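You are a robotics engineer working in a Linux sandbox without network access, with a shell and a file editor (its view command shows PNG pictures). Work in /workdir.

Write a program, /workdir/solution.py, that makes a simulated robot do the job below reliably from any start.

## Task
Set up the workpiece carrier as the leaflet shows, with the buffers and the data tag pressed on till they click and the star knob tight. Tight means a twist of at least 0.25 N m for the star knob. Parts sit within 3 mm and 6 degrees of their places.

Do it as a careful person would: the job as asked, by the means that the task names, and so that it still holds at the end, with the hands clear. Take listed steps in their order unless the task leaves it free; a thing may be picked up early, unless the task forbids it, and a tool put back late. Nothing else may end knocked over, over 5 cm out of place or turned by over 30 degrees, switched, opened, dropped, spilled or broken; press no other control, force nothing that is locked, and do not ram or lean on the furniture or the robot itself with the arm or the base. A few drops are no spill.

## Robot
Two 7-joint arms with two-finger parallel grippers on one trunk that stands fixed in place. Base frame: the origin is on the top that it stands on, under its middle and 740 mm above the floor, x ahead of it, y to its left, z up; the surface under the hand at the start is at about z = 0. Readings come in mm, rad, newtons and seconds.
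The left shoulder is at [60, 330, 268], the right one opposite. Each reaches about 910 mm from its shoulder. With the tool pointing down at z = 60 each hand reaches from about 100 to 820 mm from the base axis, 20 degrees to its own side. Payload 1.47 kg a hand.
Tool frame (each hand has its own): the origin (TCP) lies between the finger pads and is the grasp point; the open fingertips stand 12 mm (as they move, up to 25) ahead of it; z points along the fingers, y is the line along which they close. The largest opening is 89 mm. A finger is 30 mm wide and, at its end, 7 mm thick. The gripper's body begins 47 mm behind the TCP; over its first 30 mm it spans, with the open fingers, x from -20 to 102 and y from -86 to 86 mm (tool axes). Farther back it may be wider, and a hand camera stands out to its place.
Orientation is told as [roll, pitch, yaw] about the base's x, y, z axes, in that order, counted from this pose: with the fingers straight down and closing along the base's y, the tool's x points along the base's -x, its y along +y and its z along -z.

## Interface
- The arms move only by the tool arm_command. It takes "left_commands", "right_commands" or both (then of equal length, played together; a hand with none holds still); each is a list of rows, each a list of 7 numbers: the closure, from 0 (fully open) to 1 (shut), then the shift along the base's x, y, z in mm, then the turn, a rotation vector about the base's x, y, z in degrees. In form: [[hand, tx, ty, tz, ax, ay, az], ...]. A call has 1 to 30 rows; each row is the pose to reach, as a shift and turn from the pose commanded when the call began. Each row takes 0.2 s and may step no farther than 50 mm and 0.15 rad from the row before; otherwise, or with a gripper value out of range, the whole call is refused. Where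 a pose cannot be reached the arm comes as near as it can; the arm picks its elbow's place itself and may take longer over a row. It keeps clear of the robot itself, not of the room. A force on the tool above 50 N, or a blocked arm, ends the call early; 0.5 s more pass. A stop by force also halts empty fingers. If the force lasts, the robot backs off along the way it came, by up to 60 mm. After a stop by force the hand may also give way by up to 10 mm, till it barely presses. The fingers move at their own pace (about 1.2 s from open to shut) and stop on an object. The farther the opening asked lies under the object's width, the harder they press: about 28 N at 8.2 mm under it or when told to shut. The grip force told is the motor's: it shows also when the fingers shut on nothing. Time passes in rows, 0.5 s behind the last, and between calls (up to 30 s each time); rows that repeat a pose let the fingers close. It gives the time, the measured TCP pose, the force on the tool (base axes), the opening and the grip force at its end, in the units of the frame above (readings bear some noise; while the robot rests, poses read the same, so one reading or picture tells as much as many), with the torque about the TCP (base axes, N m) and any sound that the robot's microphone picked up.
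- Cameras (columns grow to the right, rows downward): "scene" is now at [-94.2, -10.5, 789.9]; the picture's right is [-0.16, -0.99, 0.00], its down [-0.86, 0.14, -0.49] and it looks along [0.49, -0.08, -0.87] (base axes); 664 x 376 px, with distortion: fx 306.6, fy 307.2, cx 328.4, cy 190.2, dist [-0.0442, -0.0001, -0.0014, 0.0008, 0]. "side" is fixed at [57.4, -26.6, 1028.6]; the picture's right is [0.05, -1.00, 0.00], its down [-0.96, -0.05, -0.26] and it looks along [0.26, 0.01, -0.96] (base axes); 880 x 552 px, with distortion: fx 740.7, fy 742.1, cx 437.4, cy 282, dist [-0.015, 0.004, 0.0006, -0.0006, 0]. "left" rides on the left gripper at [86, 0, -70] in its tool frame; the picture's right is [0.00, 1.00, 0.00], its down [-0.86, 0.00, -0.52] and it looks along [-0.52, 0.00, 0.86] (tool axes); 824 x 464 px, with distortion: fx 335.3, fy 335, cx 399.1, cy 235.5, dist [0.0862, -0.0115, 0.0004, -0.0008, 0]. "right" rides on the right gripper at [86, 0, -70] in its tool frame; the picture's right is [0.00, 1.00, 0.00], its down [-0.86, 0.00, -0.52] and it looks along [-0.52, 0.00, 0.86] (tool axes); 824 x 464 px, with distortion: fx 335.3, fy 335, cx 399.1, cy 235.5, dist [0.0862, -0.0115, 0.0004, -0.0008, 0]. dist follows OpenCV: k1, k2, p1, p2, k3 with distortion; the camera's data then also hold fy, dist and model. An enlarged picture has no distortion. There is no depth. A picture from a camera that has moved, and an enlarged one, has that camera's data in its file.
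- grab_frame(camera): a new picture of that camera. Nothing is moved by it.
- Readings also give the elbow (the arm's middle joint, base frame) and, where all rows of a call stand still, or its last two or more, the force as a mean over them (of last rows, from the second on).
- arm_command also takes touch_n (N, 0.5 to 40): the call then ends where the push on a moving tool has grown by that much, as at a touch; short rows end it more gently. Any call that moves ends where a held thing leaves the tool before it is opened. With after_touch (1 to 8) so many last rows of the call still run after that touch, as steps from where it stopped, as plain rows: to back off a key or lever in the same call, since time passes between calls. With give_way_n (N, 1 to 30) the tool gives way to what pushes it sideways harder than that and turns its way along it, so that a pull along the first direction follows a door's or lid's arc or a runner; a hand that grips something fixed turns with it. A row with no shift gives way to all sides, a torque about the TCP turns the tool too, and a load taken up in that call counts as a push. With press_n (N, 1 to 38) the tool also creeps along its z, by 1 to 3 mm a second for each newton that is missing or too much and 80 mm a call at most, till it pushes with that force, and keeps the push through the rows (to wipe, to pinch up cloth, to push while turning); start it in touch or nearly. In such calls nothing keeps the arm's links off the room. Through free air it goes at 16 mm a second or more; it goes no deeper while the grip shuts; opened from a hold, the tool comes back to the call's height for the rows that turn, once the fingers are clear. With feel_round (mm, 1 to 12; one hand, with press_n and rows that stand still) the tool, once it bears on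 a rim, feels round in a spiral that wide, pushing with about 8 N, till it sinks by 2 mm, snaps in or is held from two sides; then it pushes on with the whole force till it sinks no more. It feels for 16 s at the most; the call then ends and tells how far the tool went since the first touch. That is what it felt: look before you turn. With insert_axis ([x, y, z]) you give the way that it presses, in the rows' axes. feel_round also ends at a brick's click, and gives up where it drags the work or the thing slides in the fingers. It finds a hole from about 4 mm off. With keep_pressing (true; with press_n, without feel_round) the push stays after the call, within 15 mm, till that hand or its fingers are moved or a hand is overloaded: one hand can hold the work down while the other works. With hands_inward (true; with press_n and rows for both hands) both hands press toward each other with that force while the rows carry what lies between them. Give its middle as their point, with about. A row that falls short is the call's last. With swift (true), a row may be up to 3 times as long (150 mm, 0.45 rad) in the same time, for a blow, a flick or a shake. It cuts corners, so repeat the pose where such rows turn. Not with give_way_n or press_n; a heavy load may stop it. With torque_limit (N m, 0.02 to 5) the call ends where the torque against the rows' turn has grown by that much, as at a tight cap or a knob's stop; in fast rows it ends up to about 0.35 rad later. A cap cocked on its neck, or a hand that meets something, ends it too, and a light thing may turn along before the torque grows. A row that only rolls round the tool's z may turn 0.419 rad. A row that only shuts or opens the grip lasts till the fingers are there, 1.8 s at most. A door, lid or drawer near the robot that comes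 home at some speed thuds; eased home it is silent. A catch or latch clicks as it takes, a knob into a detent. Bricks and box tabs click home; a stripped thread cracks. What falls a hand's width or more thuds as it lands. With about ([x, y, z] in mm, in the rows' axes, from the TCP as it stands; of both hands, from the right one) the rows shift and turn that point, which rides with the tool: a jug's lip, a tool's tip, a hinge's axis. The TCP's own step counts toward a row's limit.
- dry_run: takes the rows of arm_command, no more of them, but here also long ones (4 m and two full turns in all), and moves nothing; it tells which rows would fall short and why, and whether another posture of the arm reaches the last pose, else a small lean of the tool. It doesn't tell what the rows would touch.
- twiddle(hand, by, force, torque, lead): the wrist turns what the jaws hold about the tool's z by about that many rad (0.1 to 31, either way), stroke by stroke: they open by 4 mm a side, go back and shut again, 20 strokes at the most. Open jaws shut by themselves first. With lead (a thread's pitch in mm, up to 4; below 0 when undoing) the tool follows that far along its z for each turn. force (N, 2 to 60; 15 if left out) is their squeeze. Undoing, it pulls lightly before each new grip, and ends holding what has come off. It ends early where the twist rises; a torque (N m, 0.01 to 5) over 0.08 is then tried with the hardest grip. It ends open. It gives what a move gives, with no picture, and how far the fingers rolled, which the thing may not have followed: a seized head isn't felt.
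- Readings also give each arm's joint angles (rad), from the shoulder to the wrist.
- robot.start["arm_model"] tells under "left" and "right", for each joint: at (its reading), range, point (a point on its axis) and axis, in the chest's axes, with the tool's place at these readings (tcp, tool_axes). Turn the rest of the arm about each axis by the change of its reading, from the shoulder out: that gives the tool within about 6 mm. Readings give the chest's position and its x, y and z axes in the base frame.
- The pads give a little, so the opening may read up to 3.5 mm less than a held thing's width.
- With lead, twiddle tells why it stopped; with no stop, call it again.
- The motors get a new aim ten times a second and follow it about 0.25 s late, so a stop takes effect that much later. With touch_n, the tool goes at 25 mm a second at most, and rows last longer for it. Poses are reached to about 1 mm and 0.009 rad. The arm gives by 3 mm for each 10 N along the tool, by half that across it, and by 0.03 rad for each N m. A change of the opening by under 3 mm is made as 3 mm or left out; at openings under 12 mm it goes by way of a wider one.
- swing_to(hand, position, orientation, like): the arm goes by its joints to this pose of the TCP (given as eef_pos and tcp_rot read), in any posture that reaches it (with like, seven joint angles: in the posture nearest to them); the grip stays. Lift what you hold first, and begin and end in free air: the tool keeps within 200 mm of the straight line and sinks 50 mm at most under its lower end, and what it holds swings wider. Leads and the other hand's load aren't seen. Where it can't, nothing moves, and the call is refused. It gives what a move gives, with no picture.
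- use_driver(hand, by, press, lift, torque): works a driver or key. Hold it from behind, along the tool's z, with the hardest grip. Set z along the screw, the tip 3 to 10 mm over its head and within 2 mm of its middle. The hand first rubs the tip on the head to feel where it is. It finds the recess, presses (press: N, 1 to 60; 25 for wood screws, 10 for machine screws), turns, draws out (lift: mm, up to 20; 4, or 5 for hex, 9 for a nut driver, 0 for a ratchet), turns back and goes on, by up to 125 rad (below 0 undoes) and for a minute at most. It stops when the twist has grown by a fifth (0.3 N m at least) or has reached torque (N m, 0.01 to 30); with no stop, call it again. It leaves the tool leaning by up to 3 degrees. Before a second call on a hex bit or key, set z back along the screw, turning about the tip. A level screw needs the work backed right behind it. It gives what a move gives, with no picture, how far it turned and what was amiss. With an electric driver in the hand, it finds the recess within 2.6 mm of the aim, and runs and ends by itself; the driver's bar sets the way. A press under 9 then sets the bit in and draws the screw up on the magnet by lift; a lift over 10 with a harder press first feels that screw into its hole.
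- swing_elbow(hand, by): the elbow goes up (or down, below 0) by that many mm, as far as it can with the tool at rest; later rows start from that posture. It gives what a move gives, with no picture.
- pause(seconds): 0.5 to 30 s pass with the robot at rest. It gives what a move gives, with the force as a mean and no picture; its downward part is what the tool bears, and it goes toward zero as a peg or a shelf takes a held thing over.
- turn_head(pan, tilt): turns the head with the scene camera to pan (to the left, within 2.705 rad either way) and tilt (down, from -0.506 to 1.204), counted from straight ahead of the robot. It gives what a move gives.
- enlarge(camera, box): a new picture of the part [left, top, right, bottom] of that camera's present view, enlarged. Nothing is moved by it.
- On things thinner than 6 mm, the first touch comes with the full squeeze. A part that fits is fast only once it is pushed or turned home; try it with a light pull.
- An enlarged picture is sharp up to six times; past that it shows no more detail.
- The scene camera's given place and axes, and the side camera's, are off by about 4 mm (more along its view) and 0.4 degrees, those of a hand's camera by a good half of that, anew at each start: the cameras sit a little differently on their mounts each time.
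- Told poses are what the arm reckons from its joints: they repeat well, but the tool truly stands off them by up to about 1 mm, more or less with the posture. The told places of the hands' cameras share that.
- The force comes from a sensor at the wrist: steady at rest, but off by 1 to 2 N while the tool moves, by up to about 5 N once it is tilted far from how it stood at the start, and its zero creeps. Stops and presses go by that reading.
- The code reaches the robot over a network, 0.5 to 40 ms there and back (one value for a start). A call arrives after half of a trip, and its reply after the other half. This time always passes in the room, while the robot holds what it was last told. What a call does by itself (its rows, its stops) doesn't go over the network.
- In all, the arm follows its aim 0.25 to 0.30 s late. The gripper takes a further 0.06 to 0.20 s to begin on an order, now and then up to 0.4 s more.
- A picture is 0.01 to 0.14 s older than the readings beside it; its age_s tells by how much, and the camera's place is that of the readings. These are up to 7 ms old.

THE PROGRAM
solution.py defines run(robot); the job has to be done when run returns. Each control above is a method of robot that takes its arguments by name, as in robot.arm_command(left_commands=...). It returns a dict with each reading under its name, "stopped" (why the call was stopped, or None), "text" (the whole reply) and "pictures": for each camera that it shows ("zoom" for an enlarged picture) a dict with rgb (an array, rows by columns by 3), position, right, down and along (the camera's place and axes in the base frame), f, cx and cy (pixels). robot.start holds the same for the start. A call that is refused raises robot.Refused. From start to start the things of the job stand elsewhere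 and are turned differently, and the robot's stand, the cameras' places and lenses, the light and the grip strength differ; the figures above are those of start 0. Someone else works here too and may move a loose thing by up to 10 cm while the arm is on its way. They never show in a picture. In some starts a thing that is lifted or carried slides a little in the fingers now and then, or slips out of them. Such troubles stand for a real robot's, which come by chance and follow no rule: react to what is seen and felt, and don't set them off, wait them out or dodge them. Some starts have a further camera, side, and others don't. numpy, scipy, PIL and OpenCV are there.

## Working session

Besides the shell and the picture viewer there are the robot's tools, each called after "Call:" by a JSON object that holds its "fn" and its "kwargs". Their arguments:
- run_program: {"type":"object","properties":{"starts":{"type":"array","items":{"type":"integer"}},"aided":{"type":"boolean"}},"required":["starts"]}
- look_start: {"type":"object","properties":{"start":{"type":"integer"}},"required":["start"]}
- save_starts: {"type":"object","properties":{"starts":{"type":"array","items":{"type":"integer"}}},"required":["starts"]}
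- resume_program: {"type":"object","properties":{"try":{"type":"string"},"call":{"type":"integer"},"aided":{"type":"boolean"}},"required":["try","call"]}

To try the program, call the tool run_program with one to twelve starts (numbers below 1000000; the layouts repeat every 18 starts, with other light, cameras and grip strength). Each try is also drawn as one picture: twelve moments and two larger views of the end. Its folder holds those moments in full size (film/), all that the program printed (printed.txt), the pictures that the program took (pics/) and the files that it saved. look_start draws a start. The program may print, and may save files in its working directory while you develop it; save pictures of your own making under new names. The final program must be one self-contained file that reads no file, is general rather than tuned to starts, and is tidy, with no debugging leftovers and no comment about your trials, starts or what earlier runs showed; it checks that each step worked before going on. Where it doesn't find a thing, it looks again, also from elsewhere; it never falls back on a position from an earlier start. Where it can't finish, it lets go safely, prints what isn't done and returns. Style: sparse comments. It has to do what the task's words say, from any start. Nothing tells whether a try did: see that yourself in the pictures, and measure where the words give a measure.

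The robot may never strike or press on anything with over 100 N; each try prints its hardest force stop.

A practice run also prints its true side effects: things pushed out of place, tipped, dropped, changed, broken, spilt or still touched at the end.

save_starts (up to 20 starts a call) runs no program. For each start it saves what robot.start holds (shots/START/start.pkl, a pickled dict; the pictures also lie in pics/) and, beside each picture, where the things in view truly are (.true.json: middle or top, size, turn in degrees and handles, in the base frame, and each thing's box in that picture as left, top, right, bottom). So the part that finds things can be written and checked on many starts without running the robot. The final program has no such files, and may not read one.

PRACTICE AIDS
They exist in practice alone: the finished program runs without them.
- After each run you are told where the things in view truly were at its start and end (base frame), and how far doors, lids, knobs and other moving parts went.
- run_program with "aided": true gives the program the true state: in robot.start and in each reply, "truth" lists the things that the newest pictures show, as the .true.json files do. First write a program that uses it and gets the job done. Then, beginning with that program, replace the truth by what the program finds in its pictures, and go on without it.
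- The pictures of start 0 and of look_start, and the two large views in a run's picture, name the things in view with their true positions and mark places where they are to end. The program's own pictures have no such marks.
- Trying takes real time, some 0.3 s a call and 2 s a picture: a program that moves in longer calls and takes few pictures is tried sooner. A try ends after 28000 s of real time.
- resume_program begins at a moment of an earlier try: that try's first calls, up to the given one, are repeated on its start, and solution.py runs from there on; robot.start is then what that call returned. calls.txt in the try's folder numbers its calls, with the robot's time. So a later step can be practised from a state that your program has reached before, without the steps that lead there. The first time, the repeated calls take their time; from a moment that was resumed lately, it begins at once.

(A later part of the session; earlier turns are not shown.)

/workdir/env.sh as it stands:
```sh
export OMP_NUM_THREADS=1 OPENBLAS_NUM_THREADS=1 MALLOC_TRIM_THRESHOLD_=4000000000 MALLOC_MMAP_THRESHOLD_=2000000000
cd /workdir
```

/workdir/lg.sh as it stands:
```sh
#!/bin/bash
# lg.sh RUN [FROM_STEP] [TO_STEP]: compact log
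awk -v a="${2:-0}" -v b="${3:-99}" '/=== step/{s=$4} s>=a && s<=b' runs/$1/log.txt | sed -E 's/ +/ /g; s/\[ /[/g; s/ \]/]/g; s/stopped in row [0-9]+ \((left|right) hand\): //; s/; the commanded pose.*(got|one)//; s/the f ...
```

Call:
{"fn": "run_program", "kwargs": {"starts": [37,38,41,42,43,62,48,69,52,53,54,67]}}

```text
start 37: the program ran to its end; ended at 759 s after 397 calls; force stops 3, the hardest at 51 N; side effects: none; picture: runs/017_start37/film.png
truly, at the start (base frame, mm): carrier plate middle [328.0, -94.0, 39.0], turned 3.0 degrees; brass bush middle [200.0, -442.0, 12.0], turned 135.0 degrees; thin locating pin middle [249.0, -225.0, 27.0], turned -118.0 degrees; brass bush middle [327.0, -421.0, 22.0], turned -92.0 degrees; thick locating pin middle [271.0, -388.0, 32.0], turned -92.0 degrees; nest plate middle [399.0, -363.0, 38.0], turned -92.0 degrees; thick washer middle [288.0, 64.0, 14.0], turned -108.0 degrees; corner buffer middle [382.0, 221.0, 22.0], turned 97.0 degrees; corner buffer middle [400.0, 93.0, 22.0], turned 145.0 degrees; corner buffer middle [320.0, 187.0, 22.0], turned 162.0 degrees; corner buffer middle [306.0, 261.0, 22.0], turned -143.0 degrees; star knob middle [441.0, 210.0, 14.0], turned 23.0 degrees; data tag middle [267.0, 179.0, 19.0], turned -85.0 degrees; leaflet middle [569.0, -82.0, 133.0], turned -88.0 degrees; pin board middle [334.0, -361.0, 15.0], turned -92.0 degrees; buffer board middle [323.0, 169.0, 9.0], turned -83.0 degrees
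truly, at the end (base frame, mm): carrier plate middle [330.0, -96.0, 39.0], turned 3.0 degrees; brass bush middle [366.0, -94.0, 17.0], turned 139.0 degrees; thin locating pin middle [294.0, -98.0, 37.0], turned -5.0 degrees; brass bush middle [294.0, -98.0, 18.0], turned -41.0 degrees; thick locating pin middle [366.0, -94.0, 37.0], turned 16.0 degrees; nest plate middle [329.0, -95.0, 49.0], turned 3.0 degrees; thick washer middle [329.0, -96.0, 61.0], turned 169.0 degrees; corner buffer middle [249.0, -164.0, 30.0], turned 55.0 degrees; corner buffer middle [243.0, -36.0, 30.0], turned 142.0 degrees; corner buffer middle [410.0, -28.0, 30.0], turned 122.0 degrees; corner buffer middle [417.0, -156.0, 30.0], turned -63.0 degrees; star knob middle [330.0, -96.0, 79.0], turned -78.0 degrees; data tag middle [332.0, -153.0, 27.0], turned -128.0 degrees; orange wiper middle [302.0, 457.0, 19.0], its own corners [[203.0, 436.0, 26.0], [215.0, 513.0, 1.0], [401.0, 556.0, 1.0], [273.0, 413.0, 10.0]], 28% lying open; pin board middle [334.0, -361.0, 15.0], turned -92.0 degrees; blue t-shirt middle [521.0, 476.0, 46.0], its own corners (two of the hem, then the upper outer ends) [[423.0, 519.0, 2.0], [455.0, 501.0, 1.0], [424.0, 436.0, 31.0], [425.0, 451.0, 4.0]], the middle of its top edge [580.0, 455.0, 79.0], 13% lying open

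start 38: the program ran to its end; ended at 706 s after 367 calls; force stops 0; side effects: none; picture: runs/017_start38/film.png
truly, at the start (base frame, mm): carrier plate middle [340.0, -18.0, 39.0], turned 161.0 degrees; brass bush middle [308.0, -399.0, 12.0], turned 81.0 degrees; thin locating pin middle [198.0, -316.0, 27.0], turned 140.0 degrees; brass bush middle [445.0, -313.0, 12.0], turned -7.0 degrees; thick locating pin middle [309.0, -173.0, 27.0], turned -99.0 degrees; nest plate middle [385.0, -285.0, 38.0], turned -90.0 degrees; thick washer middle [275.0, 258.0, 16.0], turned -98.0 degrees; corner buffer middle [419.0, 328.0, 22.0], turned 99.0 degrees; corner buffer middle [441.0, 161.0, 19.0], turned -109.0 degrees; corner buffer middle [341.0, 295.0, 22.0], turned 82.0 degrees; corner buffer middle [328.0, 174.0, 22.0], turned -52.0 degrees; star knob middle [260.0, 175.0, 26.0], turned 174.0 degrees; data tag middle [283.0, 318.0, 19.0], turned 82.0 degrees; leaflet middle [577.0, -39.0, 133.0], turned -91.0 degrees; blue t-shirt middle [521.0, 526.0, 46.0], its own corners (two of the hem, then the upper outer ends) [[423.0, 569.0, 2.0], [455.0, 551.0, 1.0], [424.0, 486.0, 31.0], [425.0, 501.0, 4.0]], the middle of its top edge [580.0, 505.0, 79.0], 13% lying open; buffer board middle [335.0, 250.0, 9.0], turned -98.0 degrees
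truly, at the end (base frame, mm): carrier plate middle [339.0, -18.0, 39.0], turned 162.0 degrees; brass bush middle [374.0, -30.0, 18.0], turned -162.0 degrees; thin locating pin middle [374.0, -29.0, 37.0], turned -145.0 degrees; brass bush middle [305.0, -7.0, 17.0], turned -15.0 degrees; thick locating pin middle [305.0, -7.0, 37.0], turned -81.0 degrees; nest plate middle [339.0, -18.0, 49.0], turned 162.0 degrees; thick washer middle [340.0, -18.0, 61.0], turned -175.0 degrees; corner buffer middle [439.0, 17.0, 30.0], turned -80.0 degrees; corner buffer middle [279.0, 69.0, 30.0], turned -85.0 degrees; corner buffer middle [399.0, -105.0, 30.0], turned 54.0 degrees; corner buffer middle [239.0, -53.0, 30.0], turned -76.0 degrees; star knob middle [339.0, -18.0, 79.0], turned 128.0 degrees; data tag middle [357.0, 36.0, 27.0], turned -63.0 degrees; orange wiper middle [302.0, 507.0, 19.0], its own corners [[203.0, 486.0, 26.0], [215.0, 563.0, 1.0], [401.0, 606.0, 1.0], [273.0, 463.0, 10.0]], 28% lying open; blue t-shirt middle [521.0, 526.0, 46.0], its own corners (two of the hem, then the upper outer ends) [[423.0, 569.0, 2.0], [455.0, 551.0, 1.0], [424.0, 486.0, 31.0], [425.0, 501.0, 4.0]], the middle of its top edge [580.0, 505.0, 79.0], 13% lying open; pin board middle [320.0, -285.0, 15.0], turned -90.0 degrees

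start 41: the program ran to its end; ended at 1187 s after 1227 calls; force stops 1, the hardest at 50 N; side effects: none; picture: runs/017_start41/film.png
truly, at the start (base frame, mm): carrier plate middle [247.0, 69.0, 39.0], turned -89.0 degrees; brass bush middle [161.0, -103.0, 12.0], turned 85.0 degrees; thin locating pin middle [197.0, -185.0, 32.0], turned -86.0 degrees; brass bush middle [259.0, -271.0, 22.0], turned -86.0 degrees; thick locating pin middle [221.0, -64.0, 27.0], turned 125.0 degrees; nest plate middle [325.0, -206.0, 38.0], turned -86.0 degrees; thick washer middle [203.0, 332.0, 16.0], turned -95.0 degrees; corner buffer middle [356.0, 388.0, 22.0], turned -45.0 degrees; corner buffer middle [287.0, 253.0, 22.0], turned 53.0 degrees; corner buffer middle [267.0, 371.0, 22.0], turned 85.0 degrees; corner buffer middle [379.0, 239.0, 17.0], turned 3.0 degrees; star knob middle [218.0, 221.0, 14.0], turned -20.0 degrees; data tag middle [220.0, 417.0, 19.0], turned 58.0 degrees; leaflet middle [524.0, 143.0, 133.0], turned -91.0 degrees; blue t-shirt middle [471.0, 626.0, 46.0], its own corners (two of the hem, then the upper outer ends) [[372.0, 669.0, 2.0], [405.0, 651.0, 1.0], [374.0, 586.0, 31.0], [375.0, 601.0, 4.0]], the middle of its top edge [530.0, 605.0, 79.0], 13% lying open; orange wiper middle [252.0, 607.0, 19.0], its own corners [[153.0, 586.0, 26.0], [165.0, 663.0, 1.0], [351.0, 706.0, 1.0], [223.0, 563.0, 10.0]], 28% lying open
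truly, at the end (base frame, mm): carrier plate middle [241.0, 61.0, 39.0], turned -90.0 degrees; brass bush middle [241.0, 25.0, 17.0], turned 99.0 degrees; thin locating pin middle [242.0, 97.0, 37.0], turned -163.0 degrees; brass bush middle [242.0, 97.0, 18.0], turned -158.0 degrees; thick locating pin middle [242.0, 25.0, 37.0], turned 119.0 degrees; nest plate middle [242.0, 61.0, 49.0], turned -90.0 degrees; thick washer middle [242.0, 61.0, 61.0], turned -142.0 degrees; corner buffer middle [305.0, 145.0, 30.0], turned -90.0 degrees; corner buffer middle [177.0, 145.0, 30.0], turned -43.0 degrees; corner buffer middle [305.0, -23.0, 30.0], turned -90.0 degrees; corner buffer middle [177.0, -23.0, 30.0], turned 96.0 degrees; star knob middle [241.0, 61.0, 79.0], turned -76.0 degrees; data tag middle [184.0, 61.0, 27.0], turned -99.0 degrees; orange wiper middle [252.0, 607.0, 19.0], its own corners [[153.0, 586.0, 26.0], [165.0, 663.0, 1.0], [351.0, 706.0, 1.0], [223.0, 563.0, 10.0]], 28% lying open; buffer board middle [263.0, 326.0, 9.0], turned -95.0 degrees; blue t-shirt middle [471.0, 626.0, 46.0], its own corners (two of the hem, then the upper outer ends) [[372.0, 669.0, 2.0], [405.0, 651.0, 1.0], [374.0, 586.0, 31.0], [375.0, 601.0, 4.0]], the middle of its top edge [530.0, 605.0, 79.0], 13% lying open
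there is no way to carry the washer; looking again
there is no way to carry the washer; looking again
the carrier has moved; looking again

start 42: the program ran to its end; ended at 1081 s after 577 calls; force stops 3, the hardest at 50 N; side effects: none; picture: runs/017_start42/film.png
truly, at the start (base frame, mm): carrier plate middle [334.0, -46.0, 39.0], turned 15.0 degrees; brass bush middle [482.0, -317.0, 12.0], turned 86.0 degrees; thin locating pin middle [161.0, -179.0, 11.0], turned 80.0 degrees; brass bush middle [311.0, -352.0, 22.0], turned -92.0 degrees; thick locating pin middle [255.0, -320.0, 32.0], turned -92.0 degrees; nest plate middle [383.0, -294.0, 38.0], turned -92.0 degrees; thick washer middle [251.0, 220.0, 16.0], turned -94.0 degrees; corner buffer middle [401.0, 203.0, 22.0], turned 30.0 degrees; corner buffer middle [388.0, 121.0, 22.0], turned 49.0 degrees; corner buffer middle [355.0, 304.0, 22.0], turned 120.0 degrees; corner buffer middle [312.0, 204.0, 22.0], turned 90.0 degrees; star knob middle [247.0, 160.0, 26.0], turned 86.0 degrees; data tag middle [256.0, 279.0, 19.0], turned 86.0 degrees; leaflet middle [570.0, -52.0, 133.0], turned -92.0 degrees; pin board middle [318.0, -292.0, 15.0], turned -92.0 degrees; buffer board middle [311.0, 215.0, 9.0], turned -94.0 degrees
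truly, at the end (base frame, mm): carrier plate middle [334.0, -45.0, 39.0], turned 16.0 degrees; brass bush middle [369.0, -35.0, 17.0], turned 128.0 degrees; thin locating pin middle [300.0, -55.0, 37.0], turned 68.0 degrees; brass bush middle [300.0, -55.0, 18.0], turned -36.0 degrees; thick locating pin middle [369.0, -35.0, 37.0], turned -156.0 degrees; nest plate middle [334.0, -45.0, 49.0], turned 16.0 degrees; thick washer middle [335.0, -45.0, 61.0], turned -98.0 degrees; corner buffer middle [270.0, -129.0, 30.0], turned -24.0 degrees; corner buffer middle [398.0, 39.0, 30.0], turned 35.0 degrees; corner buffer middle [432.0, -84.0, 30.0], turned -53.0 degrees; corner buffer middle [236.0, -6.0, 30.0], turned 89.0 degrees; star knob middle [334.0, -45.0, 79.0], turned 37.0 degrees; data tag middle [349.0, -100.0, 27.0], turned 150.0 degrees; orange wiper middle [302.0, 507.0, 19.0], its own corners [[203.0, 486.0, 26.0], [215.0, 563.0, 1.0], [401.0, 606.0, 1.0], [273.0, 462.0, 10.0]], 28% lying open; pin board middle [318.0, -292.0, 15.0], turned -92.0 degrees; blue t-shirt middle [522.0, 526.0, 46.0], its own corners (two of the hem, then the upper outer ends) [[423.0, 569.0, 2.0], [455.0, 550.0, 1.0], [425.0, 486.0, 31.0], [425.0, 501.0, 4.0]], the middle of its top edge [580.0, 504.0, 79.0], 13% lying open
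right hand stopped in row 4 (right hand): the held thing left the tool; the commanded pose is now the measured one; looking again
right hand stopped in row 5 (right hand): the held thing left the tool; the commanded pose is now the measured one; looking again
the washer did not come along; looking again

start 43: the program ran to its end; ended at 861 s after 445 calls; force stops 1, the hardest at 50 N; side effects: none; picture: runs/017_start43/film.png
truly, at the start (base frame, mm): carrier plate middle [270.0, -44.0, 39.0], turned -23.0 degrees; brass bush middle [326.0, -222.0, 22.0], turned -87.0 degrees; thin locating pin middle [199.0, -376.0, 27.0], turned -138.0 degrees; brass bush middle [331.0, -342.0, 22.0], turned -87.0 degrees; thick locating pin middle [195.0, -233.0, 27.0], turned 172.0 degrees; nest plate middle [398.0, -279.0, 38.0], turned -87.0 degrees; thick washer middle [365.0, 320.0, 13.0], turned 28.0 degrees; corner buffer middle [394.0, 112.0, 17.0], turned 26.0 degrees; corner buffer middle [428.0, 241.0, 22.0], turned 141.0 degrees; corner buffer middle [330.0, 240.0, 22.0], turned -149.0 degrees; corner buffer middle [320.0, 175.0, 22.0], turned 90.0 degrees; star knob middle [232.0, 165.0, 26.0], turned 0.0 degrees; data tag middle [245.0, 289.0, 19.0], turned -53.0 degrees; leaflet middle [575.0, -35.0, 133.0], turned -87.0 degrees; buffer board middle [320.0, 220.0, 9.0], turned -90.0 degrees; pin board middle [333.0, -282.0, 15.0], turned -87.0 degrees
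truly, at the end (base frame, mm): carrier plate middle [270.0, -35.0, 39.0], turned -24.0 degrees; brass bush middle [237.0, -21.0, 18.0], turned -7.0 degrees; thin locating pin middle [237.0, -21.0, 37.0], turned -72.0 degrees; brass bush middle [302.0, -49.0, 17.0], turned -83.0 degrees; thick locating pin middle [303.0, -49.0, 37.0], turned -138.0 degrees; nest plate middle [270.0, -35.0, 49.0], turned -23.0 degrees; thick washer middle [269.0, -35.0, 61.0], turned 68.0 degrees; corner buffer middle [321.0, -127.0, 30.0], turned -7.0 degrees; corner buffer middle [167.0, -59.0, 30.0], turned 73.0 degrees; corner buffer middle [219.0, 58.0, 30.0], turned -173.0 degrees; corner buffer middle [372.0, -10.0, 30.0], turned 67.0 degrees; star knob middle [270.0, -35.0, 79.0], turned -58.0 degrees; data tag middle [247.0, -87.0, 27.0], turned 7.0 degrees; orange wiper middle [302.0, 507.0, 19.0], its own corners [[203.0, 486.0, 26.0], [215.0, 563.0, 1.0], [401.0, 606.0, 1.0], [273.0, 463.0, 10.0]], 28% lying open; blue t-shirt middle [521.0, 526.0, 46.0], its own corners (two of the hem, then the upper outer ends) [[423.0, 569.0, 2.0], [455.0, 551.0, 1.0], [424.0, 486.0, 31.0], [425.0, 501.0, 4.0]], the middle of its top edge [580.0, 505.0, 79.0], 13% lying open; pin board middle [333.0, -282.0, 15.0], turned -87.0 degrees
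the buffer is not in its seat; looking again
the carrier has moved; looking again

start 62: the program ran to its end; ended at 1103 s after 579 calls; force stops 2, the hardest at 50 N; side effects: none; picture: runs/017_start62/film.png
truly, at the start (base frame, mm): carrier plate middle [353.0, 17.0, 39.0], turned 127.0 degrees; brass bush middle [260.0, -293.0, 12.0], turned -173.0 degrees; thin locating pin middle [325.0, -205.0, 32.0], turned -91.0 degrees; brass bush middle [284.0, -399.0, 12.0], turned 111.0 degrees; thick locating pin middle [207.0, -191.0, 11.0], turned -91.0 degrees; nest plate middle [451.0, -238.0, 38.0], turned -91.0 degrees; thick washer middle [448.0, 369.0, 14.0], turned -112.0 degrees; corner buffer middle [398.0, 286.0, 22.0], turned 170.0 degrees; corner buffer middle [447.0, 183.0, 22.0], turned 12.0 degrees; corner buffer middle [494.0, 259.0, 17.0], turned 100.0 degrees; corner buffer middle [372.0, 198.0, 22.0], turned -94.0 degrees; star knob middle [189.0, 178.0, 14.0], turned 79.0 degrees; data tag middle [341.0, 355.0, 19.0], turned 2.0 degrees; leaflet middle [624.0, -20.0, 133.0], turned -89.0 degrees; buffer board middle [370.0, 270.0, 9.0], turned -90.0 degrees; pin board middle [386.0, -236.0, 15.0], turned -91.0 degrees
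truly, at the end (base frame, mm): carrier plate middle [353.0, 16.0, 39.0], turned 127.0 degrees; brass bush middle [375.0, -13.0, 18.0], turned 119.0 degrees; thin locating pin middle [375.0, -13.0, 37.0], turned -72.0 degrees; brass bush middle [331.0, 45.0, 17.0], turned 123.0 degrees; thick locating pin middle [330.0, 45.0, 37.0], turned 103.0 degrees; nest plate middle [353.0, 16.0, 49.0], turned 127.0 degrees; thick washer middle [353.0, 17.0, 61.0], turned -93.0 degrees; corner buffer middle [455.0, -12.0, 30.0], turned 155.0 degrees; corner buffer middle [251.0, 44.0, 30.0], turned -28.0 degrees; corner buffer middle [352.0, 122.0, 30.0], turned 97.0 degrees; corner buffer middle [353.0, -90.0, 30.0], turned -82.0 degrees; star knob middle [353.0, 16.0, 79.0], turned -55.0 degrees; data tag middle [398.0, 51.0, 27.0], turned -112.0 degrees; orange wiper middle [352.0, 557.0, 19.0], its own corners [[253.0, 536.0, 26.0], [265.0, 613.0, 1.0], [451.0, 656.0, 1.0], [323.0, 512.0, 10.0]], 28% lying open; buffer board middle [370.0, 270.0, 9.0], turned -90.0 degrees; pin board middle [386.0, -236.0, 15.0], turned -91.0 degrees
left hand stopped in row 5 (left hand): the held thing left the tool; the commanded pose is now the measured one; looking again
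the knob is not in its seat; looking again

start 48: the program ran to its end; ended at 841 s after 437 calls; force stops 2, the hardest at 50 N; side effects: none; picture: runs/017_start48/film.png
truly, at the start (base frame, mm): carrier plate middle [289.0, 23.0, 39.0], turned -91.0 degrees; brass bush middle [278.0, -178.0, 22.0], turned -89.0 degrees; thin locating pin middle [222.0, -209.0, 32.0], turned -89.0 degrees; brass bush middle [280.0, -298.0, 22.0], turned -89.0 degrees; thick locating pin middle [197.0, -104.0, 11.0], turned 176.0 degrees; nest plate middle [349.0, -237.0, 38.0], turned -89.0 degrees; thick washer middle [224.0, 155.0, 4.0], turned -87.0 degrees; corner buffer middle [367.0, 357.0, 22.0], turned 125.0 degrees; corner buffer middle [347.0, 176.0, 22.0], turned 125.0 degrees; corner buffer middle [358.0, 290.0, 22.0], turned 63.0 degrees; corner buffer middle [270.0, 225.0, 22.0], turned 90.0 degrees; star knob middle [172.0, 219.0, 26.0], turned 167.0 degrees; data tag middle [266.0, 283.0, 19.0], turned -155.0 degrees; leaflet middle [520.0, 65.0, 133.0], turned -90.0 degrees; blue t-shirt middle [471.0, 576.0, 46.0], its own corners (two of the hem, then the upper outer ends) [[373.0, 619.0, 2.0], [405.0, 601.0, 1.0], [374.0, 536.0, 31.0], [375.0, 551.0, 4.0]], the middle of its top edge [530.0, 555.0, 79.0], 13% lying open; buffer board middle [270.0, 270.0, 9.0], turned -90.0 degrees
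truly, at the end (base frame, mm): carrier plate middle [289.0, 22.0, 39.0], turned -92.0 degrees; brass bush middle [288.0, -14.0, 17.0], turned -56.0 degrees; thin locating pin middle [290.0, 58.0, 37.0], turned 49.0 degrees; brass bush middle [290.0, 58.0, 18.0], turned -29.0 degrees; thick locating pin middle [288.0, -14.0, 37.0], turned -88.0 degrees; nest plate middle [289.0, 23.0, 49.0], turned -92.0 degrees; thick washer middle [290.0, 23.0, 61.0], turned -96.0 degrees; corner buffer middle [228.0, 108.0, 30.0], turned 49.0 degrees; corner buffer middle [351.0, -64.0, 30.0], turned 90.0 degrees; corner buffer middle [223.0, -60.0, 30.0], turned 43.0 degrees; corner buffer middle [356.0, 104.0, 30.0], turned 43.0 degrees; star knob middle [289.0, 22.0, 79.0], turned 142.0 degrees; data tag middle [232.0, 24.0, 27.0], turned 57.0 degrees; orange wiper middle [252.0, 557.0, 19.0], its own corners [[153.0, 536.0, 26.0], [165.0, 613.0, 1.0], [351.0, 656.0, 1.0], [223.0, 513.0, 10.0]], 28% lying open; blue t-shirt middle [471.0, 576.0, 46.0], its own corners (two of the hem, then the upper outer ends) [[373.0, 619.0, 2.0], [405.0, 601.0, 1.0], [374.0, 536.0, 31.0], [375.0, 551.0, 4.0]], the middle of its top edge [530.0, 555.0, 79.0], 13% lying open; buffer board middle [270.0, 270.0, 9.0], turned -90.0 degrees

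start 69: the program ran to its end; ended at 883 s after 419 calls; force stops 3, the hardest at 50 N; side effects: none; picture: runs/017_start69/film.png
truly, at the start (base frame, mm): carrier plate middle [296.0, 10.0, 39.0], turned 122.0 degrees; brass bush middle [365.0, -175.0, 22.0], turned -90.0 degrees; thin locating pin middle [194.0, -192.0, 11.0], turned 91.0 degrees; brass bush middle [507.0, -311.0, 14.0], turned 90.0 degrees; thick locating pin middle [247.0, -294.0, 27.0], turned 43.0 degrees; nest plate middle [435.0, -235.0, 38.0], turned -90.0 degrees; thick washer middle [415.0, 171.0, 14.0], turned 161.0 degrees; corner buffer middle [494.0, 224.0, 17.0], turned -99.0 degrees; corner buffer middle [357.0, 338.0, 22.0], turned 3.0 degrees; corner buffer middle [297.0, 312.0, 22.0], turned 177.0 degrees; corner buffer middle [328.0, 234.0, 22.0], turned -115.0 degrees; star knob middle [431.0, 342.0, 26.0], turned -73.0 degrees; data tag middle [275.0, 158.0, 15.0], turned 1.0 degrees; pin board middle [370.0, -235.0, 15.0], turned -90.0 degrees; leaflet middle [635.0, 20.0, 133.0], turned -90.0 degrees; buffer board middle [370.0, 270.0, 9.0], turned -90.0 degrees
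truly, at the end (base frame, mm): carrier plate middle [297.0, 5.0, 39.0], turned 121.0 degrees; brass bush middle [315.0, -26.0, 18.0], turned -44.0 degrees; thin locating pin middle [316.0, -26.0, 37.0], turned -36.0 degrees; brass bush middle [279.0, 35.0, 17.0], turned 106.0 degrees; thick locating pin middle [279.0, 35.0, 37.0], turned -31.0 degrees; nest plate middle [298.0, 5.0, 49.0], turned 121.0 degrees; thick washer middle [297.0, 5.0, 61.0], turned 41.0 degrees; corner buffer middle [309.0, 110.0, 30.0], turned 172.0 degrees; corner buffer middle [396.0, -34.0, 30.0], turned -71.0 degrees; corner buffer middle [286.0, -100.0, 30.0], turned 122.0 degrees; corner buffer middle [199.0, 44.0, 30.0], turned 166.0 degrees; star knob middle [297.0, 5.0, 79.0], turned -46.0 degrees; data tag middle [346.0, 34.0, 27.0], turned -22.0 degrees; orange wiper middle [352.0, 557.0, 19.0], its own corners [[253.0, 536.0, 26.0], [265.0, 613.0, 1.0], [451.0, 656.0, 1.0], [323.0, 512.0, 10.0]], 28% lying open; buffer board middle [370.0, 270.0, 9.0], turned -90.0 degrees; pin board middle [370.0, -235.0, 15.0], turned -90.0 degrees

start 52: the program ran to its end; ended at 805 s after 552 calls; force stops 1, the hardest at 50 N; side effects: none; picture: runs/017_start52/film.png
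truly, at the start (base frame, mm): carrier plate middle [222.0, 14.0, 39.0], turned -101.0 degrees; brass bush middle [434.0, -148.0, 12.0], turned -75.0 degrees; thin locating pin middle [283.0, -399.0, 11.0], turned -6.0 degrees; brass bush middle [394.0, -294.0, 12.0], turned -158.0 degrees; thick locating pin middle [149.0, -205.0, 27.0], turned -159.0 degrees; nest plate middle [335.0, -235.0, 38.0], turned -90.0 degrees; thick washer middle [210.0, 270.0, 16.0], turned -90.0 degrees; corner buffer middle [339.0, 165.0, 18.0], turned -76.0 degrees; corner buffer middle [335.0, 225.0, 22.0], turned 90.0 degrees; corner buffer middle [278.0, 165.0, 18.0], turned 72.0 degrees; corner buffer middle [270.0, 225.0, 22.0], turned 90.0 degrees; star knob middle [200.0, 184.0, 26.0], turned -174.0 degrees; data tag middle [239.0, 335.0, 19.0], turned -97.0 degrees; blue t-shirt middle [471.0, 576.0, 46.0], its own corners (two of the hem, then the upper outer ends) [[373.0, 619.0, 2.0], [405.0, 601.0, 1.0], [374.0, 536.0, 31.0], [375.0, 551.0, 4.0]], the middle of its top edge [530.0, 555.0, 79.0], 13% lying open; leaflet middle [518.0, 126.0, 133.0], turned -89.0 degrees; orange wiper middle [252.0, 557.0, 19.0], its own corners [[153.0, 536.0, 26.0], [165.0, 613.0, 1.0], [351.0, 656.0, 1.0], [223.0, 513.0, 10.0]], 28% lying open
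truly, at the end (base frame, mm): carrier plate middle [223.0, 17.0, 39.0], turned -102.0 degrees; brass bush middle [216.0, -18.0, 18.0], turned -71.0 degrees; thin locating pin middle [230.0, 53.0, 37.0], turned 26.0 degrees; brass bush middle [231.0, 52.0, 18.0], turned -72.0 degrees; thick locating pin middle [216.0, -18.0, 37.0], turned 95.0 degrees; nest plate middle [223.0, 18.0, 49.0], turned -102.0 degrees; thick washer middle [210.0, 270.0, 16.0], turned -90.0 degrees; corner buffer middle [178.0, 113.0, 30.0], turned 160.0 degrees; corner buffer middle [303.0, 86.0, 30.0], turned 66.0 degrees; corner buffer middle [143.0, -52.0, 30.0], turned -90.0 degrees; corner buffer middle [268.0, -78.0, 30.0], turned 55.0 degrees; star knob middle [200.0, 184.0, 26.0], turned -174.0 degrees; data tag middle [167.0, 29.0, 27.0], turned 159.0 degrees; buffer board middle [270.0, 270.0, 9.0], turned -90.0 degrees; orange wiper middle [252.0, 557.0, 19.0], its own corners [[153.0, 536.0, 26.0], [165.0, 613.0, 1.0], [351.0, 656.0, 1.0], [223.0, 513.0, 10.0]], 28% lying open; leaflet middle [518.0, 126.0, 133.0], turned -89.0 degrees
the right hand fell short; looking again
the right hand fell short; looking again
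the right hand fell short; looking again
the right hand fell short; looking again
the right hand fell short; looking again
the right hand fell short; looking again
the right hand fell short; looking again
the right hand fell short; looking again
the right hand fell short; looking again
the right hand fell short; looking again
not done: washer, knob

start 53: the program ran to its end; ended at 1035 s after 513 calls; force stops 1, the hardest at 50 N; side effects: none; picture: runs/017_start53/film.png
truly, at the start (base frame, mm): carrier plate middle [282.0, 16.0, 39.0], turned -92.0 degrees; brass bush middle [442.0, -128.0, 12.0], turned 171.0 degrees; thin locating pin middle [258.0, -205.0, 32.0], turned -90.0 degrees; brass bush middle [315.0, -295.0, 22.0], turned -90.0 degrees; thick locating pin middle [198.0, -307.0, 27.0], turned -68.0 degrees; nest plate middle [385.0, -235.0, 38.0], turned -90.0 degrees; thick washer middle [338.0, 304.0, 16.0], turned -154.0 degrees; corner buffer middle [379.0, 373.0, 19.0], turned 50.0 degrees; corner buffer middle [385.0, 225.0, 22.0], turned 90.0 degrees; corner buffer middle [404.0, 291.0, 22.0], turned -160.0 degrees; corner buffer middle [329.0, 163.0, 17.0], turned 111.0 degrees; star knob middle [260.0, 210.0, 26.0], turned 90.0 degrees; data tag middle [286.0, 361.0, 19.0], turned -163.0 degrees; leaflet middle [579.0, 40.0, 133.0], turned -90.0 degrees; orange wiper middle [302.0, 557.0, 19.0], its own corners [[203.0, 536.0, 26.0], [215.0, 613.0, 1.0], [401.0, 656.0, 1.0], [273.0, 512.0, 10.0]], 28% lying open; blue t-shirt middle [522.0, 576.0, 46.0], its own corners (two of the hem, then the upper outer ends) [[423.0, 619.0, 2.0], [455.0, 600.0, 1.0], [425.0, 536.0, 31.0], [425.0, 551.0, 4.0]],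 the middle of its top edge [580.0, 554.0, 79.0], 13% lying open
truly, at the end (base frame, mm): carrier plate middle [284.0, 16.0, 39.0], turned -98.0 degrees; brass bush middle [289.0, 52.0, 18.0], turned 9.0 degrees; thin locating pin middle [289.0, 52.0, 37.0], turned -65.0 degrees; brass bush middle [279.0, -20.0, 17.0], turned -167.0 degrees; thick locating pin middle [279.0, -20.0, 37.0], turned -165.0 degrees; nest plate middle [284.0, 17.0, 49.0], turned -98.0 degrees; thick washer middle [283.0, 16.0, 61.0], turned 128.0 degrees; corner buffer middle [208.0, -58.0, 30.0], turned 38.0 degrees; corner buffer middle [335.0, -76.0, 30.0], turned 42.0 degrees; corner buffer middle [359.0, 90.0, 30.0], turned -142.0 degrees; corner buffer middle [233.0, 109.0, 30.0], turned 1.0 degrees; star knob middle [284.0, 16.0, 79.0], turned 28.0 degrees; data tag middle [227.0, 25.0, 27.0], turned -145.0 degrees; orange wiper middle [302.0, 557.0, 19.0], its own corners [[203.0, 536.0, 26.0], [215.0, 613.0, 1.0], [401.0, 656.0, 1.0], [273.0, 512.0, 10.0]], 28% lying open; blue t-shirt middle [522.0, 576.0, 46.0], its own corners (two of the hem, then the upper outer ends) [[423.0, 619.0, 2.0], [455.0, 600.0, 1.0], [425.0, 536.0, 31.0], [425.0, 551.0, 4.0]], the middle of its top edge [580.0, 554.0, 79.0], 13% lying open; buffer board middle [320.0, 270.0, 9.0], turned -90.0 degrees
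right hand stopped in row 4 (right hand): the held thing left the tool; the commanded pose is now the measured one; looking again
the bush is not where it was seen; looking again
no bush is in sight; looking again
the carrier has moved; looking again

start 54: the program ran to its end; ended at 743 s after 383 calls; force stops 2, the hardest at 50 N; side effects: none; picture: runs/017_start54/film.png
truly, at the start (base frame, mm): carrier plate middle [361.0, -41.0, 39.0], turned -159.0 degrees; brass bush middle [365.0, -225.0, 22.0], turned -90.0 degrees; thin locating pin middle [247.0, -249.0, 27.0], turned -136.0 degrees; brass bush middle [365.0, -345.0, 22.0], turned -90.0 degrees; thick locating pin middle [266.0, -128.0, 11.0], turned 1.0 degrees; nest plate middle [435.0, -285.0, 38.0], turned -90.0 degrees; thick washer middle [310.0, 220.0, 16.0], turned -90.0 degrees; corner buffer middle [369.0, 301.0, 22.0], turned -126.0 degrees; corner buffer middle [445.0, 110.0, 17.0], turned 106.0 degrees; corner buffer middle [295.0, 313.0, 22.0], turned 112.0 degrees; corner buffer middle [259.0, 112.0, 17.0], turned -34.0 degrees; star knob middle [461.0, 177.0, 26.0], turned -86.0 degrees; data tag middle [368.0, 130.0, 19.0], turned -127.0 degrees; buffer board middle [370.0, 220.0, 9.0], turned -90.0 degrees; leaflet middle [617.0, -94.0, 133.0], turned -89.0 degrees; pin board middle [370.0, -285.0, 15.0], turned -90.0 degrees
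truly, at the end (base frame, mm): carrier plate middle [364.0, -44.0, 39.0], turned -160.0 degrees; brass bush middle [331.0, -57.0, 17.0], turned -74.0 degrees; thin locating pin middle [398.0, -31.0, 37.0], turned 122.0 degrees; brass bush middle [398.0, -31.0, 18.0], turned -55.0 degrees; thick locating pin middle [330.0, -57.0, 37.0], turned 93.0 degrees; nest plate middle [364.0, -44.0, 49.0], turned -159.0 degrees; thick washer middle [365.0, -44.0, 61.0], turned 177.0 degrees; corner buffer middle [465.0, -75.0, 30.0], turned -130.0 degrees; corner buffer middle [420.0, 45.0, 30.0], turned 97.0 degrees; corner buffer middle [308.0, -133.0, 30.0], turned 35.0 degrees; corner buffer middle [263.0, -14.0, 30.0], turned -22.0 degrees; star knob middle [364.0, -44.0, 79.0], turned -177.0 degrees; data tag middle [344.0, 9.0, 27.0], turned -138.0 degrees; orange wiper middle [352.0, 507.0, 19.0], its own corners [[253.0, 486.0, 26.0], [265.0, 563.0, 1.0], [451.0, 606.0, 1.0], [323.0, 463.0, 10.0]], 28% lying open; pin board middle [370.0, -285.0, 15.0], turned -90.0 degrees; blue t-shirt middle [571.0, 526.0, 46.0], its own corners (two of the hem, then the upper outer ends) [[473.0, 569.0, 2.0], [505.0, 551.0, 1.0], [474.0, 486.0, 31.0], [475.0, 501.0, 4.0]], the middle of its top edge [630.0, 505.0, 79.0], 13% lying open

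start 67: the program ran to its end; ended at 935 s after 483 calls; force stops 0; side effects: none; picture: runs/017_start67/film.png
truly, at the start (base frame, mm): carrier plate middle [249.0, -33.0, 39.0], turned 83.0 degrees; brass bush middle [340.0, -231.0, 22.0], turned -85.0 degrees; thin locating pin middle [285.0, -169.0, 11.0], turned -158.0 degrees; brass bush middle [350.0, -351.0, 22.0], turned -85.0 degrees; thick locating pin middle [177.0, -342.0, 11.0], turned -94.0 degrees; nest plate middle [415.0, -285.0, 38.0], turned -85.0 degrees; thick washer middle [229.0, 141.0, 16.0], turned 27.0 degrees; corner buffer middle [449.0, 277.0, 19.0], turned 35.0 degrees; corner buffer middle [426.0, 139.0, 22.0], turned -75.0 degrees; corner buffer middle [366.0, 228.0, 22.0], turned 35.0 degrees; corner buffer middle [337.0, 130.0, 22.0], turned -123.0 degrees; star knob middle [271.0, 285.0, 26.0], turned -12.0 degrees; data tag middle [325.0, 298.0, 19.0], turned -82.0 degrees; leaflet middle [585.0, -30.0, 133.0], turned -90.0 degrees; buffer board middle [332.0, 204.0, 9.0], turned -89.0 degrees; pin board middle [350.0, -291.0, 15.0], turned -85.0 degrees
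truly, at the end (base frame, mm): carrier plate middle [251.0, -39.0, 39.0], turned 83.0 degrees; brass bush middle [247.0, -74.0, 18.0], turned -49.0 degrees; thin locating pin middle [247.0, -74.0, 37.0], turned 140.0 degrees; brass bush middle [255.0, -3.0, 18.0], turned -21.0 degrees; thick locating pin middle [255.0, -2.0, 37.0], turned 32.0 degrees; nest plate middle [251.0, -38.0, 49.0], turned 83.0 degrees; thick washer middle [251.0, -38.0, 61.0], turned 21.0 degrees; corner buffer middle [325.0, 37.0, 30.0], turned 41.0 degrees; corner buffer middle [177.0, -114.0, 30.0], turned -128.0 degrees; corner buffer middle [304.0, -130.0, 30.0], turned -17.0 degrees; corner buffer middle [198.0, 53.0, 30.0], turned -142.0 degrees; star knob middle [251.0, -39.0, 79.0], turned -86.0 degrees; data tag middle [307.0, -46.0, 27.0], turned -146.0 degrees; orange wiper middle [302.0, 507.0, 19.0], its own corners [[203.0, 486.0, 26.0], [215.0, 563.0, 1.0], [401.0, 606.0, 1.0], [273.0, 463.0, 10.0]], 28% lying open; blue t-shirt middle [521.0, 526.0, 46.0], its own corners (two of the hem, then the upper outer ends) [[423.0, 569.0, 2.0], [455.0, 551.0, 1.0], [424.0, 486.0, 31.0], [425.0, 501.0, 4.0]], the middle of its top edge [580.0, 505.0, 79.0], 13% lying open; pin board middle [350.0, -291.0, 15.0], turned -85.0 degrees
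right hand stopped in row 6 (right hand): the held thing left the tool; the commanded pose is now the measured one; looking again
```

```bash
cd /workdir && . ./env.sh && mkdir -p v/src_017 && cp src/[a-h]_*.py v/src_017/ && W=200 ./lg.sh 017_start52 9 | head -40; tail -150 runs/017_start52/trace.txt | cut -c1-330 | sed -E 's/ +/ /g' | head -40
```

```text
 566.9 === step 9 nest
 573.5 inspect nest [335.26 -235.36 38.45] [68, 69] [('nest', 0, 99), ('nest', 0, 99), ('nest', 0, 99), ('nest', 0, 74)] [334.95 -235.37 38.53]
 573.5 plan right 2.62 b -10 w 48 10 final [-0. -0.17 -0.98] [223. 19. 66.] [-0.04 -0.17 -0.98]
 578.4 pregrasp 70 0.9 378 [-0.08 0.68 -0.01]
 581.1 down [0.66 0.5 0.45] False [334.86 -235.28 38.31] 0
 582.5 shut 48.0 48 [0. 0.1 1.3]
 585.8 elbow right [96. -471. 528.] [30. -343. 564.] [52. -385. 560.]
 588.1 in hand 0.89 [0.89 0.82 0.26 0.14 0.82 0.2 0.24] [0.15 -0.23 -0.2] 0.3
 588.1 carrier 71 0.8 142 [0.47 0.29 -0.03] 0.03
 596.1 lower [-0.08 1.12 0.93] False
 599.2 carrier 72 0.84 310 [-0.05 0.24 -0.12] 0.0
 599.2 seat nest 0.84 [-0.13 0.28 -0.16] 0.1
 599.2 === step 10 washer
 604.9 elbow right [-98. -502. 452.] [-63. -258. 529.] [-108. -390. 506.]
 611.0 inspect washer [210.93 270.22 15.86] [73, 74] [('washer', 1, 70), ('washer', 1, 70), ('washer', 1, 70), ('washer', 1, 69)] [210.66 269.75 17.17]
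 614.7 elbow left [-78. 495. 474.] [56. 328. 566.] [15. 373. 559.]
 621.3 elbow right [-109. -391. 505.] [-63. -258. 529.] [-109. -391. 505.]
 621.3 plan right 7.52 b 0 w 31.4 10 final [0. 0. -1.] [223. 17. 83.] [0. 0. -1.]
 626.1 pregrasp 75 0.59 204 [-0.02 0.6 0.]
 627.1 TROUBLE the right hand fell short
 636.5 elbow right [-61. -565. 405.] [-63. -258. 529.] [-108. -391. 506.]
 653.4 elbow right [-108. -392. 506.] [-63. -258. 529.] [-108. -392. 506.]
 657.8 elbow right [-128. -499. 426.] [-138. -262. 480.] [-157. -368. 468.]
 666.1 elbow right [116. -492. 511.] [-19. -390. 549.] [19. -433. 544.]
 674.2 elbow right [-109. -459. 476.] [-63. -258. 529.] [-110. -390. 505.]
 674.2 things leaflet 425,121,132 t0 s0; carrier 223,17,10 t0 s80; board B 270,-234,11 t0 s93; board A 271,270,5 t0 s59; knob 201,184,26 t2 s84; washer 211,270,15 t2 s81
 693.3 inspect washer [211.32 270.54 15.32] [80, 81] [('washer', 0, 76), ('washer', 0, 75), ('washer', 0, 75), ('washer', 19, 19)] [210.4 270.08 16.74]
 695.9 elbow left [-11. 409. 546.] [56. 328. 566.] [21. 368. 561.]
 702.5 elbow right [-110. -391. 505.] [-63. -258. 529.] [-110. -391. 505.]
 702.5 plan right 7.6 b 0 w 31.4 10 final [0. -0. -1.] [224. 17. 83.] [-0. 0. -1.]
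 707.4 pregrasp 82 0.74 204 [0.16 -0.43 -0.19]
 708.4 TROUBLE the right hand fell short
 716.8 elbow right [-59. -568. 401.] [-65. -257. 529.] [-104. -364. 514.]
 720.7 elbow left [-153. 248. 459.] [-74. 442. 509.] [-106. 402. 505.]
 733.6 elbow left [-105. 362. 514.] [-64. 257. 529.] [-91. 315. 524.]
 734.5 elbow right [-105. -364. 513.] [-65. -257. 529.] [-105. -364. 514.]
 750.4 elbow right [-51. -578. 389.] [-64. -258. 529.] [-109. -381. 508.]
 750.4 things leaflet 425,121,132 t0 s0; carrier 224,16,10 t0 s79; board B 270,-235,12 t0 s93; board A 271,269,5 t0 s57; knob 200,183,26 t2 s95; washer 211,270,16 t1 s88
 772.6 inspect washer [211.42 270.09 16.51] [87, 88] [('washer', 1, 71), ('washer', 1, 70), ('washer', 1, 70), ('washer', 1, 70)] [210.54 269.97 16.79]
 777.1 elbow left [-77. 490. 479.] [56. 328. 566.] [21. 364. 561.]
 407.0 arm_com r 1 {} [ 441.9 -152.5 39.6] F [-0.5 -0.3 0.5] gap 17.9 q [0.2 0.3 0.2 2.2 0.2 0.9 0.6] stops so far: 1, the hardest at 50 N
 409.0 arm_com r 7 {'touch_n': 15} [ 442.1 -152.9 70. ] F [-0.5 -0.7 0.1] gap 17.9 q [0.2 0.3 0.2 2.2 0.2 1. 0.6] stops so far: 1, the hardest at 50 N
 414.2 arm_com r 21 {} [ 391.1 -544.9 82.6] F [ 1.1 -0.1 -1.3] gap 17.9 q [-0.6 0.4 -0.5 2.2 1. 1.4 -2.7] stops so far: 1, the hardest at 50 N
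 414.9 arm_com r 1 {} [ 392.5 -545.1 61.2] F [ 0.8 0.1 -1.3] gap 17.9 q [-0.6 0.5 -0.4 2.2 1. 1.4 -2.7] stops so far: 1, the hardest at 50 N
 416.5 arm_com r 5 {'touch_n': 5} [ 392.8 -544.8 39.6] F [ 1.1 -0.1 -1.3] gap 17.9 q [-0.6 0.5 -0.4 2.2 1. 1.4 -2.8] stops so far: 1, the hardest at 50 N
 419.0 arm_com r 8 {'touch_n': 3} [ 391.8 -544.7 32.1] F [ 1.3 -0.4 -0.4] gap 17.9 q [-0.6 0.5 -0.4 2.2 1. 1.4 -2.8] stops so far: 1, the hardest at 50 N / stopped in row 8 (right hand): the force on the tool changed by as much as was asked; the commanded pose now lies on the row's line, as far along as the tool got
 420.2 arm_com r 1 {} [ 391.8 -544.7 32. ] F [ 1.3 -0.2 -0.5] gap 29.2 q [-0.6 0.5 -0.4 2.2 1. 1.4 -2.8] stops so far: 1, the hardest at 50 N
 421.4 arm_com r 3 {} [ 369.1 -584.3 62.9] F [ 1.1 -0.3 -0.6] gap 29.2 q [-0.7 0.5 -0.5 2.1 0.9 1.5 -2.8] stops so far: 1, the hardest at 50 N
 425.1 arm_com r 13 {} [ 305.1 -509.9 180.3] F [ 0. -0.2 0.4] gap 29.2 q [-0.5 -0.5 -0.1 2.7 -0.1 1. -2.1] stops so far: 1, the hardest at 50 N
 427.4 arm_com r 6 {} [ 479.8 -547.4 179.9] F [-0.2 -0.2 0.2] gap 29.2 q [-0.5 0.1 -0. 2.1 0. 1. -1.3] stops so far: 1, the hardest at 50 N
 439.9 arm_com r 7 {} [ 427.4 -489.2 80.3] F [-0.9 0.1 1.7] gap 37.1 q [-0.3 0.2 0.1 2.3 -0.6 1. -0.8] stops so far: 1, the hardest at 50 N
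 440.9 arm_com r 1 {} [ 417.4 -502.2 50.6] F [-1. 0.1 1.9] gap 37.1 q [-0.3 0.2 0.1 2.3 -0.7 0.9 -0.8] stops so far: 1, the hardest at 50 N
 442.7 arm_com r 6 {'touch_n': 7} [ 411.3 -511.6 32.2] F [-0.9 -0.1 1.8] gap 37.1 q [-0.3 0.3 0.1 2.3 -0.7 0.9 -0.7] stops so far: 1, the hardest at 50 N
 443.9 arm_com r 1 {} [ 410.9 -511.5 32. ] F [-1.2 0.1 2.2] gap 26.9 q [-0.3 0.3 0.1 2.3 -0.7 0.9 -0.7] stops so far: 1, the hardest at 50 N
 445.9 arm_com r 7 {'touch_n': 15} [ 411.3 -511.5 62.2] F [-0.8 0.2 1.2] gap 26.9 q [-0.3 0.2 0.1 2.3 -0.7 0.9 -0.8] stops so far: 1, the hardest at 50 N
 448.9 arm_com r 12 {} [ 395. -538.3 61.4] F [ 1. -0.3 -1.1] gap 26.9 q [-1. 0.4 -0. 2.2 0.9 1.3 -2.7] stops so far: 1, the hardest at 50 N
 450.5 arm_com r 5 {'touch_n': 5} [ 395.6 -537.7 39.3] F [ 1.1 -0.2 -1.2] gap 26.9 q [-1. 0.5 -0. 2.2 0.9 1.2 -2.7] stops so far: 1, the hardest at 50 N
 452.7 arm_com r 8 {'touch_n': 3} [ 395.6 -539.3 30.6] F [ 1.1 -0.2 0. ] gap 26.9 q [-1. 0.5 0. 2.2 0.9 1.2 -2.7] stops so far: 1, the hardest at 50 N
 453.9 arm_com r 1 {} [ 395.6 -539.3 30.5] F [ 1.2 0. -0.8] gap 37.4 q [-1. 0.5 0. 2.2 0.9 1.2 -2.7] stops so far: 1, the hardest at 50 N
 455.1 arm_com r 3 {} [ 372.7 -577.6 61.4] F [ 1.2 -0.2 -0.8] gap 37.4 q [-1. 0.5 -0. 2.1 0.8 1.3 -2.7] stops so far: 1, the hardest at 50 N
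 457.2 arm_com r 6 {} [ 308.9 -620.8 139.3] F [ 1.4 -0.1 -0.8] gap 37.4 q [-1.2 0.2 -0.2 2.2 0.8 1.4 -2.5] stops so far: 1, the hardest at 50 N
 460.7 arm_com r 13 {} [ 304.4 -511.1 179. ] F [-0.1 -0.4 0.4] gap 37.4 q [-0.9 -0.5 0.3 2.7 0.2 1. -2.4] stops so far: 1, the hardest at 50 N
 465.4 arm_com r 5 {} [ 404.8 -524.7 95.8] F [-0.1 -0.4 0.5] gap 37.4 q [-0.9 -0. 0.4 2.5 0. 0.7 -2.3] stops so far: 1, the hardest at 50 N
 466.4 arm_com r 1 {} [ 404.3 -525.9 62.7] F [-0.1 0. 0.5] gap 37.4 q [-0.9 0.1 0.4 2.5 -0.1 0.6 -2.3] stops so far: 1, the hardest at 50 N
 468.2 arm_com r 6 {'touch_n': 7} [ 404.2 -525.4 41. ] F [ 0. -0.3 0.5] gap 37.4 q [-0.9 0.1 0.4 2.5 -0.1 0.5 -2.2] stops so far: 1, the hardest at 50 N
 469.6 arm_com r 1 {} [ 404.1 -525.4 40.9] F [-0.2 -0.1 0.6] gap 28.1 q [-0.9 0.1 0.4 2.5 -0.1 0.5 -2.2] stops so far: 1, the hardest at 50 N
 471.6 arm_com r 7 {'touch_n': 15} [ 403.9 -525.1 71.1] F [-0.1 -0.2 -0.2] gap 28.1 q [-0.9 0. 0.4 2.5 -0. 0.6 -2.3] stops so far: 1, the hardest at 50 N
 475.5 arm_com r 15 {} [215.3 -18.3 78.5] F [ 0.1 -0.2 -0.2] gap 28.1 q [-0.2 -0.5 1.4 2.6 0.8 0.8 -1.3] stops so far: 1, the hardest at 50 N
 476.9 arm_com r 1 {} [215.9 -18.5 65.1] F [-0.2 0.1 -0.1] gap 28.1 q [-0.3 -0.5 1.5 2.6 0.8 0.7 -1.3] stops so far: 1, the hardest at 50 N
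 477.7 arm_com r 1 {} [215.9 -19.7 64.9] F [-0.1 -0.2 -0.1] gap 28.1 q [-0.3 -0.5 1.5 2.6 0.8 0.7 -1.3] stops so far: 1, the hardest at 50 N
 481.0 arm_com r 13 {'touch_n': 6} [215.6 -19.1 46.8] F [-0.5 -0.3 0.8] gap 28.1 q [-0.4 -0.4 1.6 2.6 0.8 0.7 -1.4] stops so far: 1, the hardest at 50 N / stopped in row 13 (right hand): the force on the tool changed by as much as was asked; the commanded pose now lies on the row's line, as far along as the tool got
 482.2 arm_com r 1 {} [215.8 -19.4 46.8] F [ 0. -0.2 0.5] gap 33.9 q [-0.4 -0.4 1.6 2.6 0.8 0.7 -1.4] stops so far: 1, the hardest at 50 N
 483.4 arm_com r 3 {} [215.2 -19.7 101.8] F [ 0.1 -0.2 0.4] gap 33.9 q [-0.1 -0.6 1.2 2.6 0.7 0.9 -1.3] stops so far: 1, the hardest at 50 N
 485.2 swing_e r 0 {'by': 41.10966158791814} [216.3 -20.1 102.2] F [ 0.3 -0.4 0.5] gap 33.9 q [ 0.3 -0.3 0.8 2.6 0.3 0.7 -1. ] stops so far: 1, the hardest at 50 N
 488.0 arm_com r 10 {} [ 318.5 -349.8 179.3] F [ 0. -0.1 0.3] gap 33.9 q [-0.1 -0.7 0. 2.8 0. 1.1 -1.7] stops so far: 1, the hardest at 50 N
 490.5 arm_com r 7 {} [ 363.7 -491.4 170.8] F [ 0.1 -0.1 0.2] gap 33.9 q [-0.4 -0.4 -0.2 2.6 0.1 0.9 -1.4] stops so far: 1, the hardest at 50 N
 498.2 arm_com r 14 {} [ 279.8 -475.9 57.2] F [ 0.9 -0.7 -0.7] gap 21.8 q [-0.5 0.5 -0.5 2.3 0.7 1.6 -2.9] stops so far: 1, the hardest at 50 N
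 499.2 arm_com r 1 {} [ 280.6 -447. 40.9] F [ 0.9 -0.6 -0.6] gap 21.8 q [-0.5 0.4 -0.5 2.4 0.7 1.5 -3. ] stops so far: 1, the hardest at 50 N
 501.0 arm_com r 6 {'touch_n': 7} [ 283. -428.7 30.3] F [ 0.8 -0.8 -0.9] gap 21.8 q [-0.5 0.4 -0.5 2.4 0.7 1.4 -3. ] stops so far: 1, the hardest at 50 N
 502.2 arm_com r 1 {} [ 283. -428.8 30.2] F [ 0.9 -0.7 -0.8] gap 12.1 q [-0.5 0.4 -0.5 2.4 0.7 1.4 -3. ] stops so far: 1, the hardest at 50 N
```

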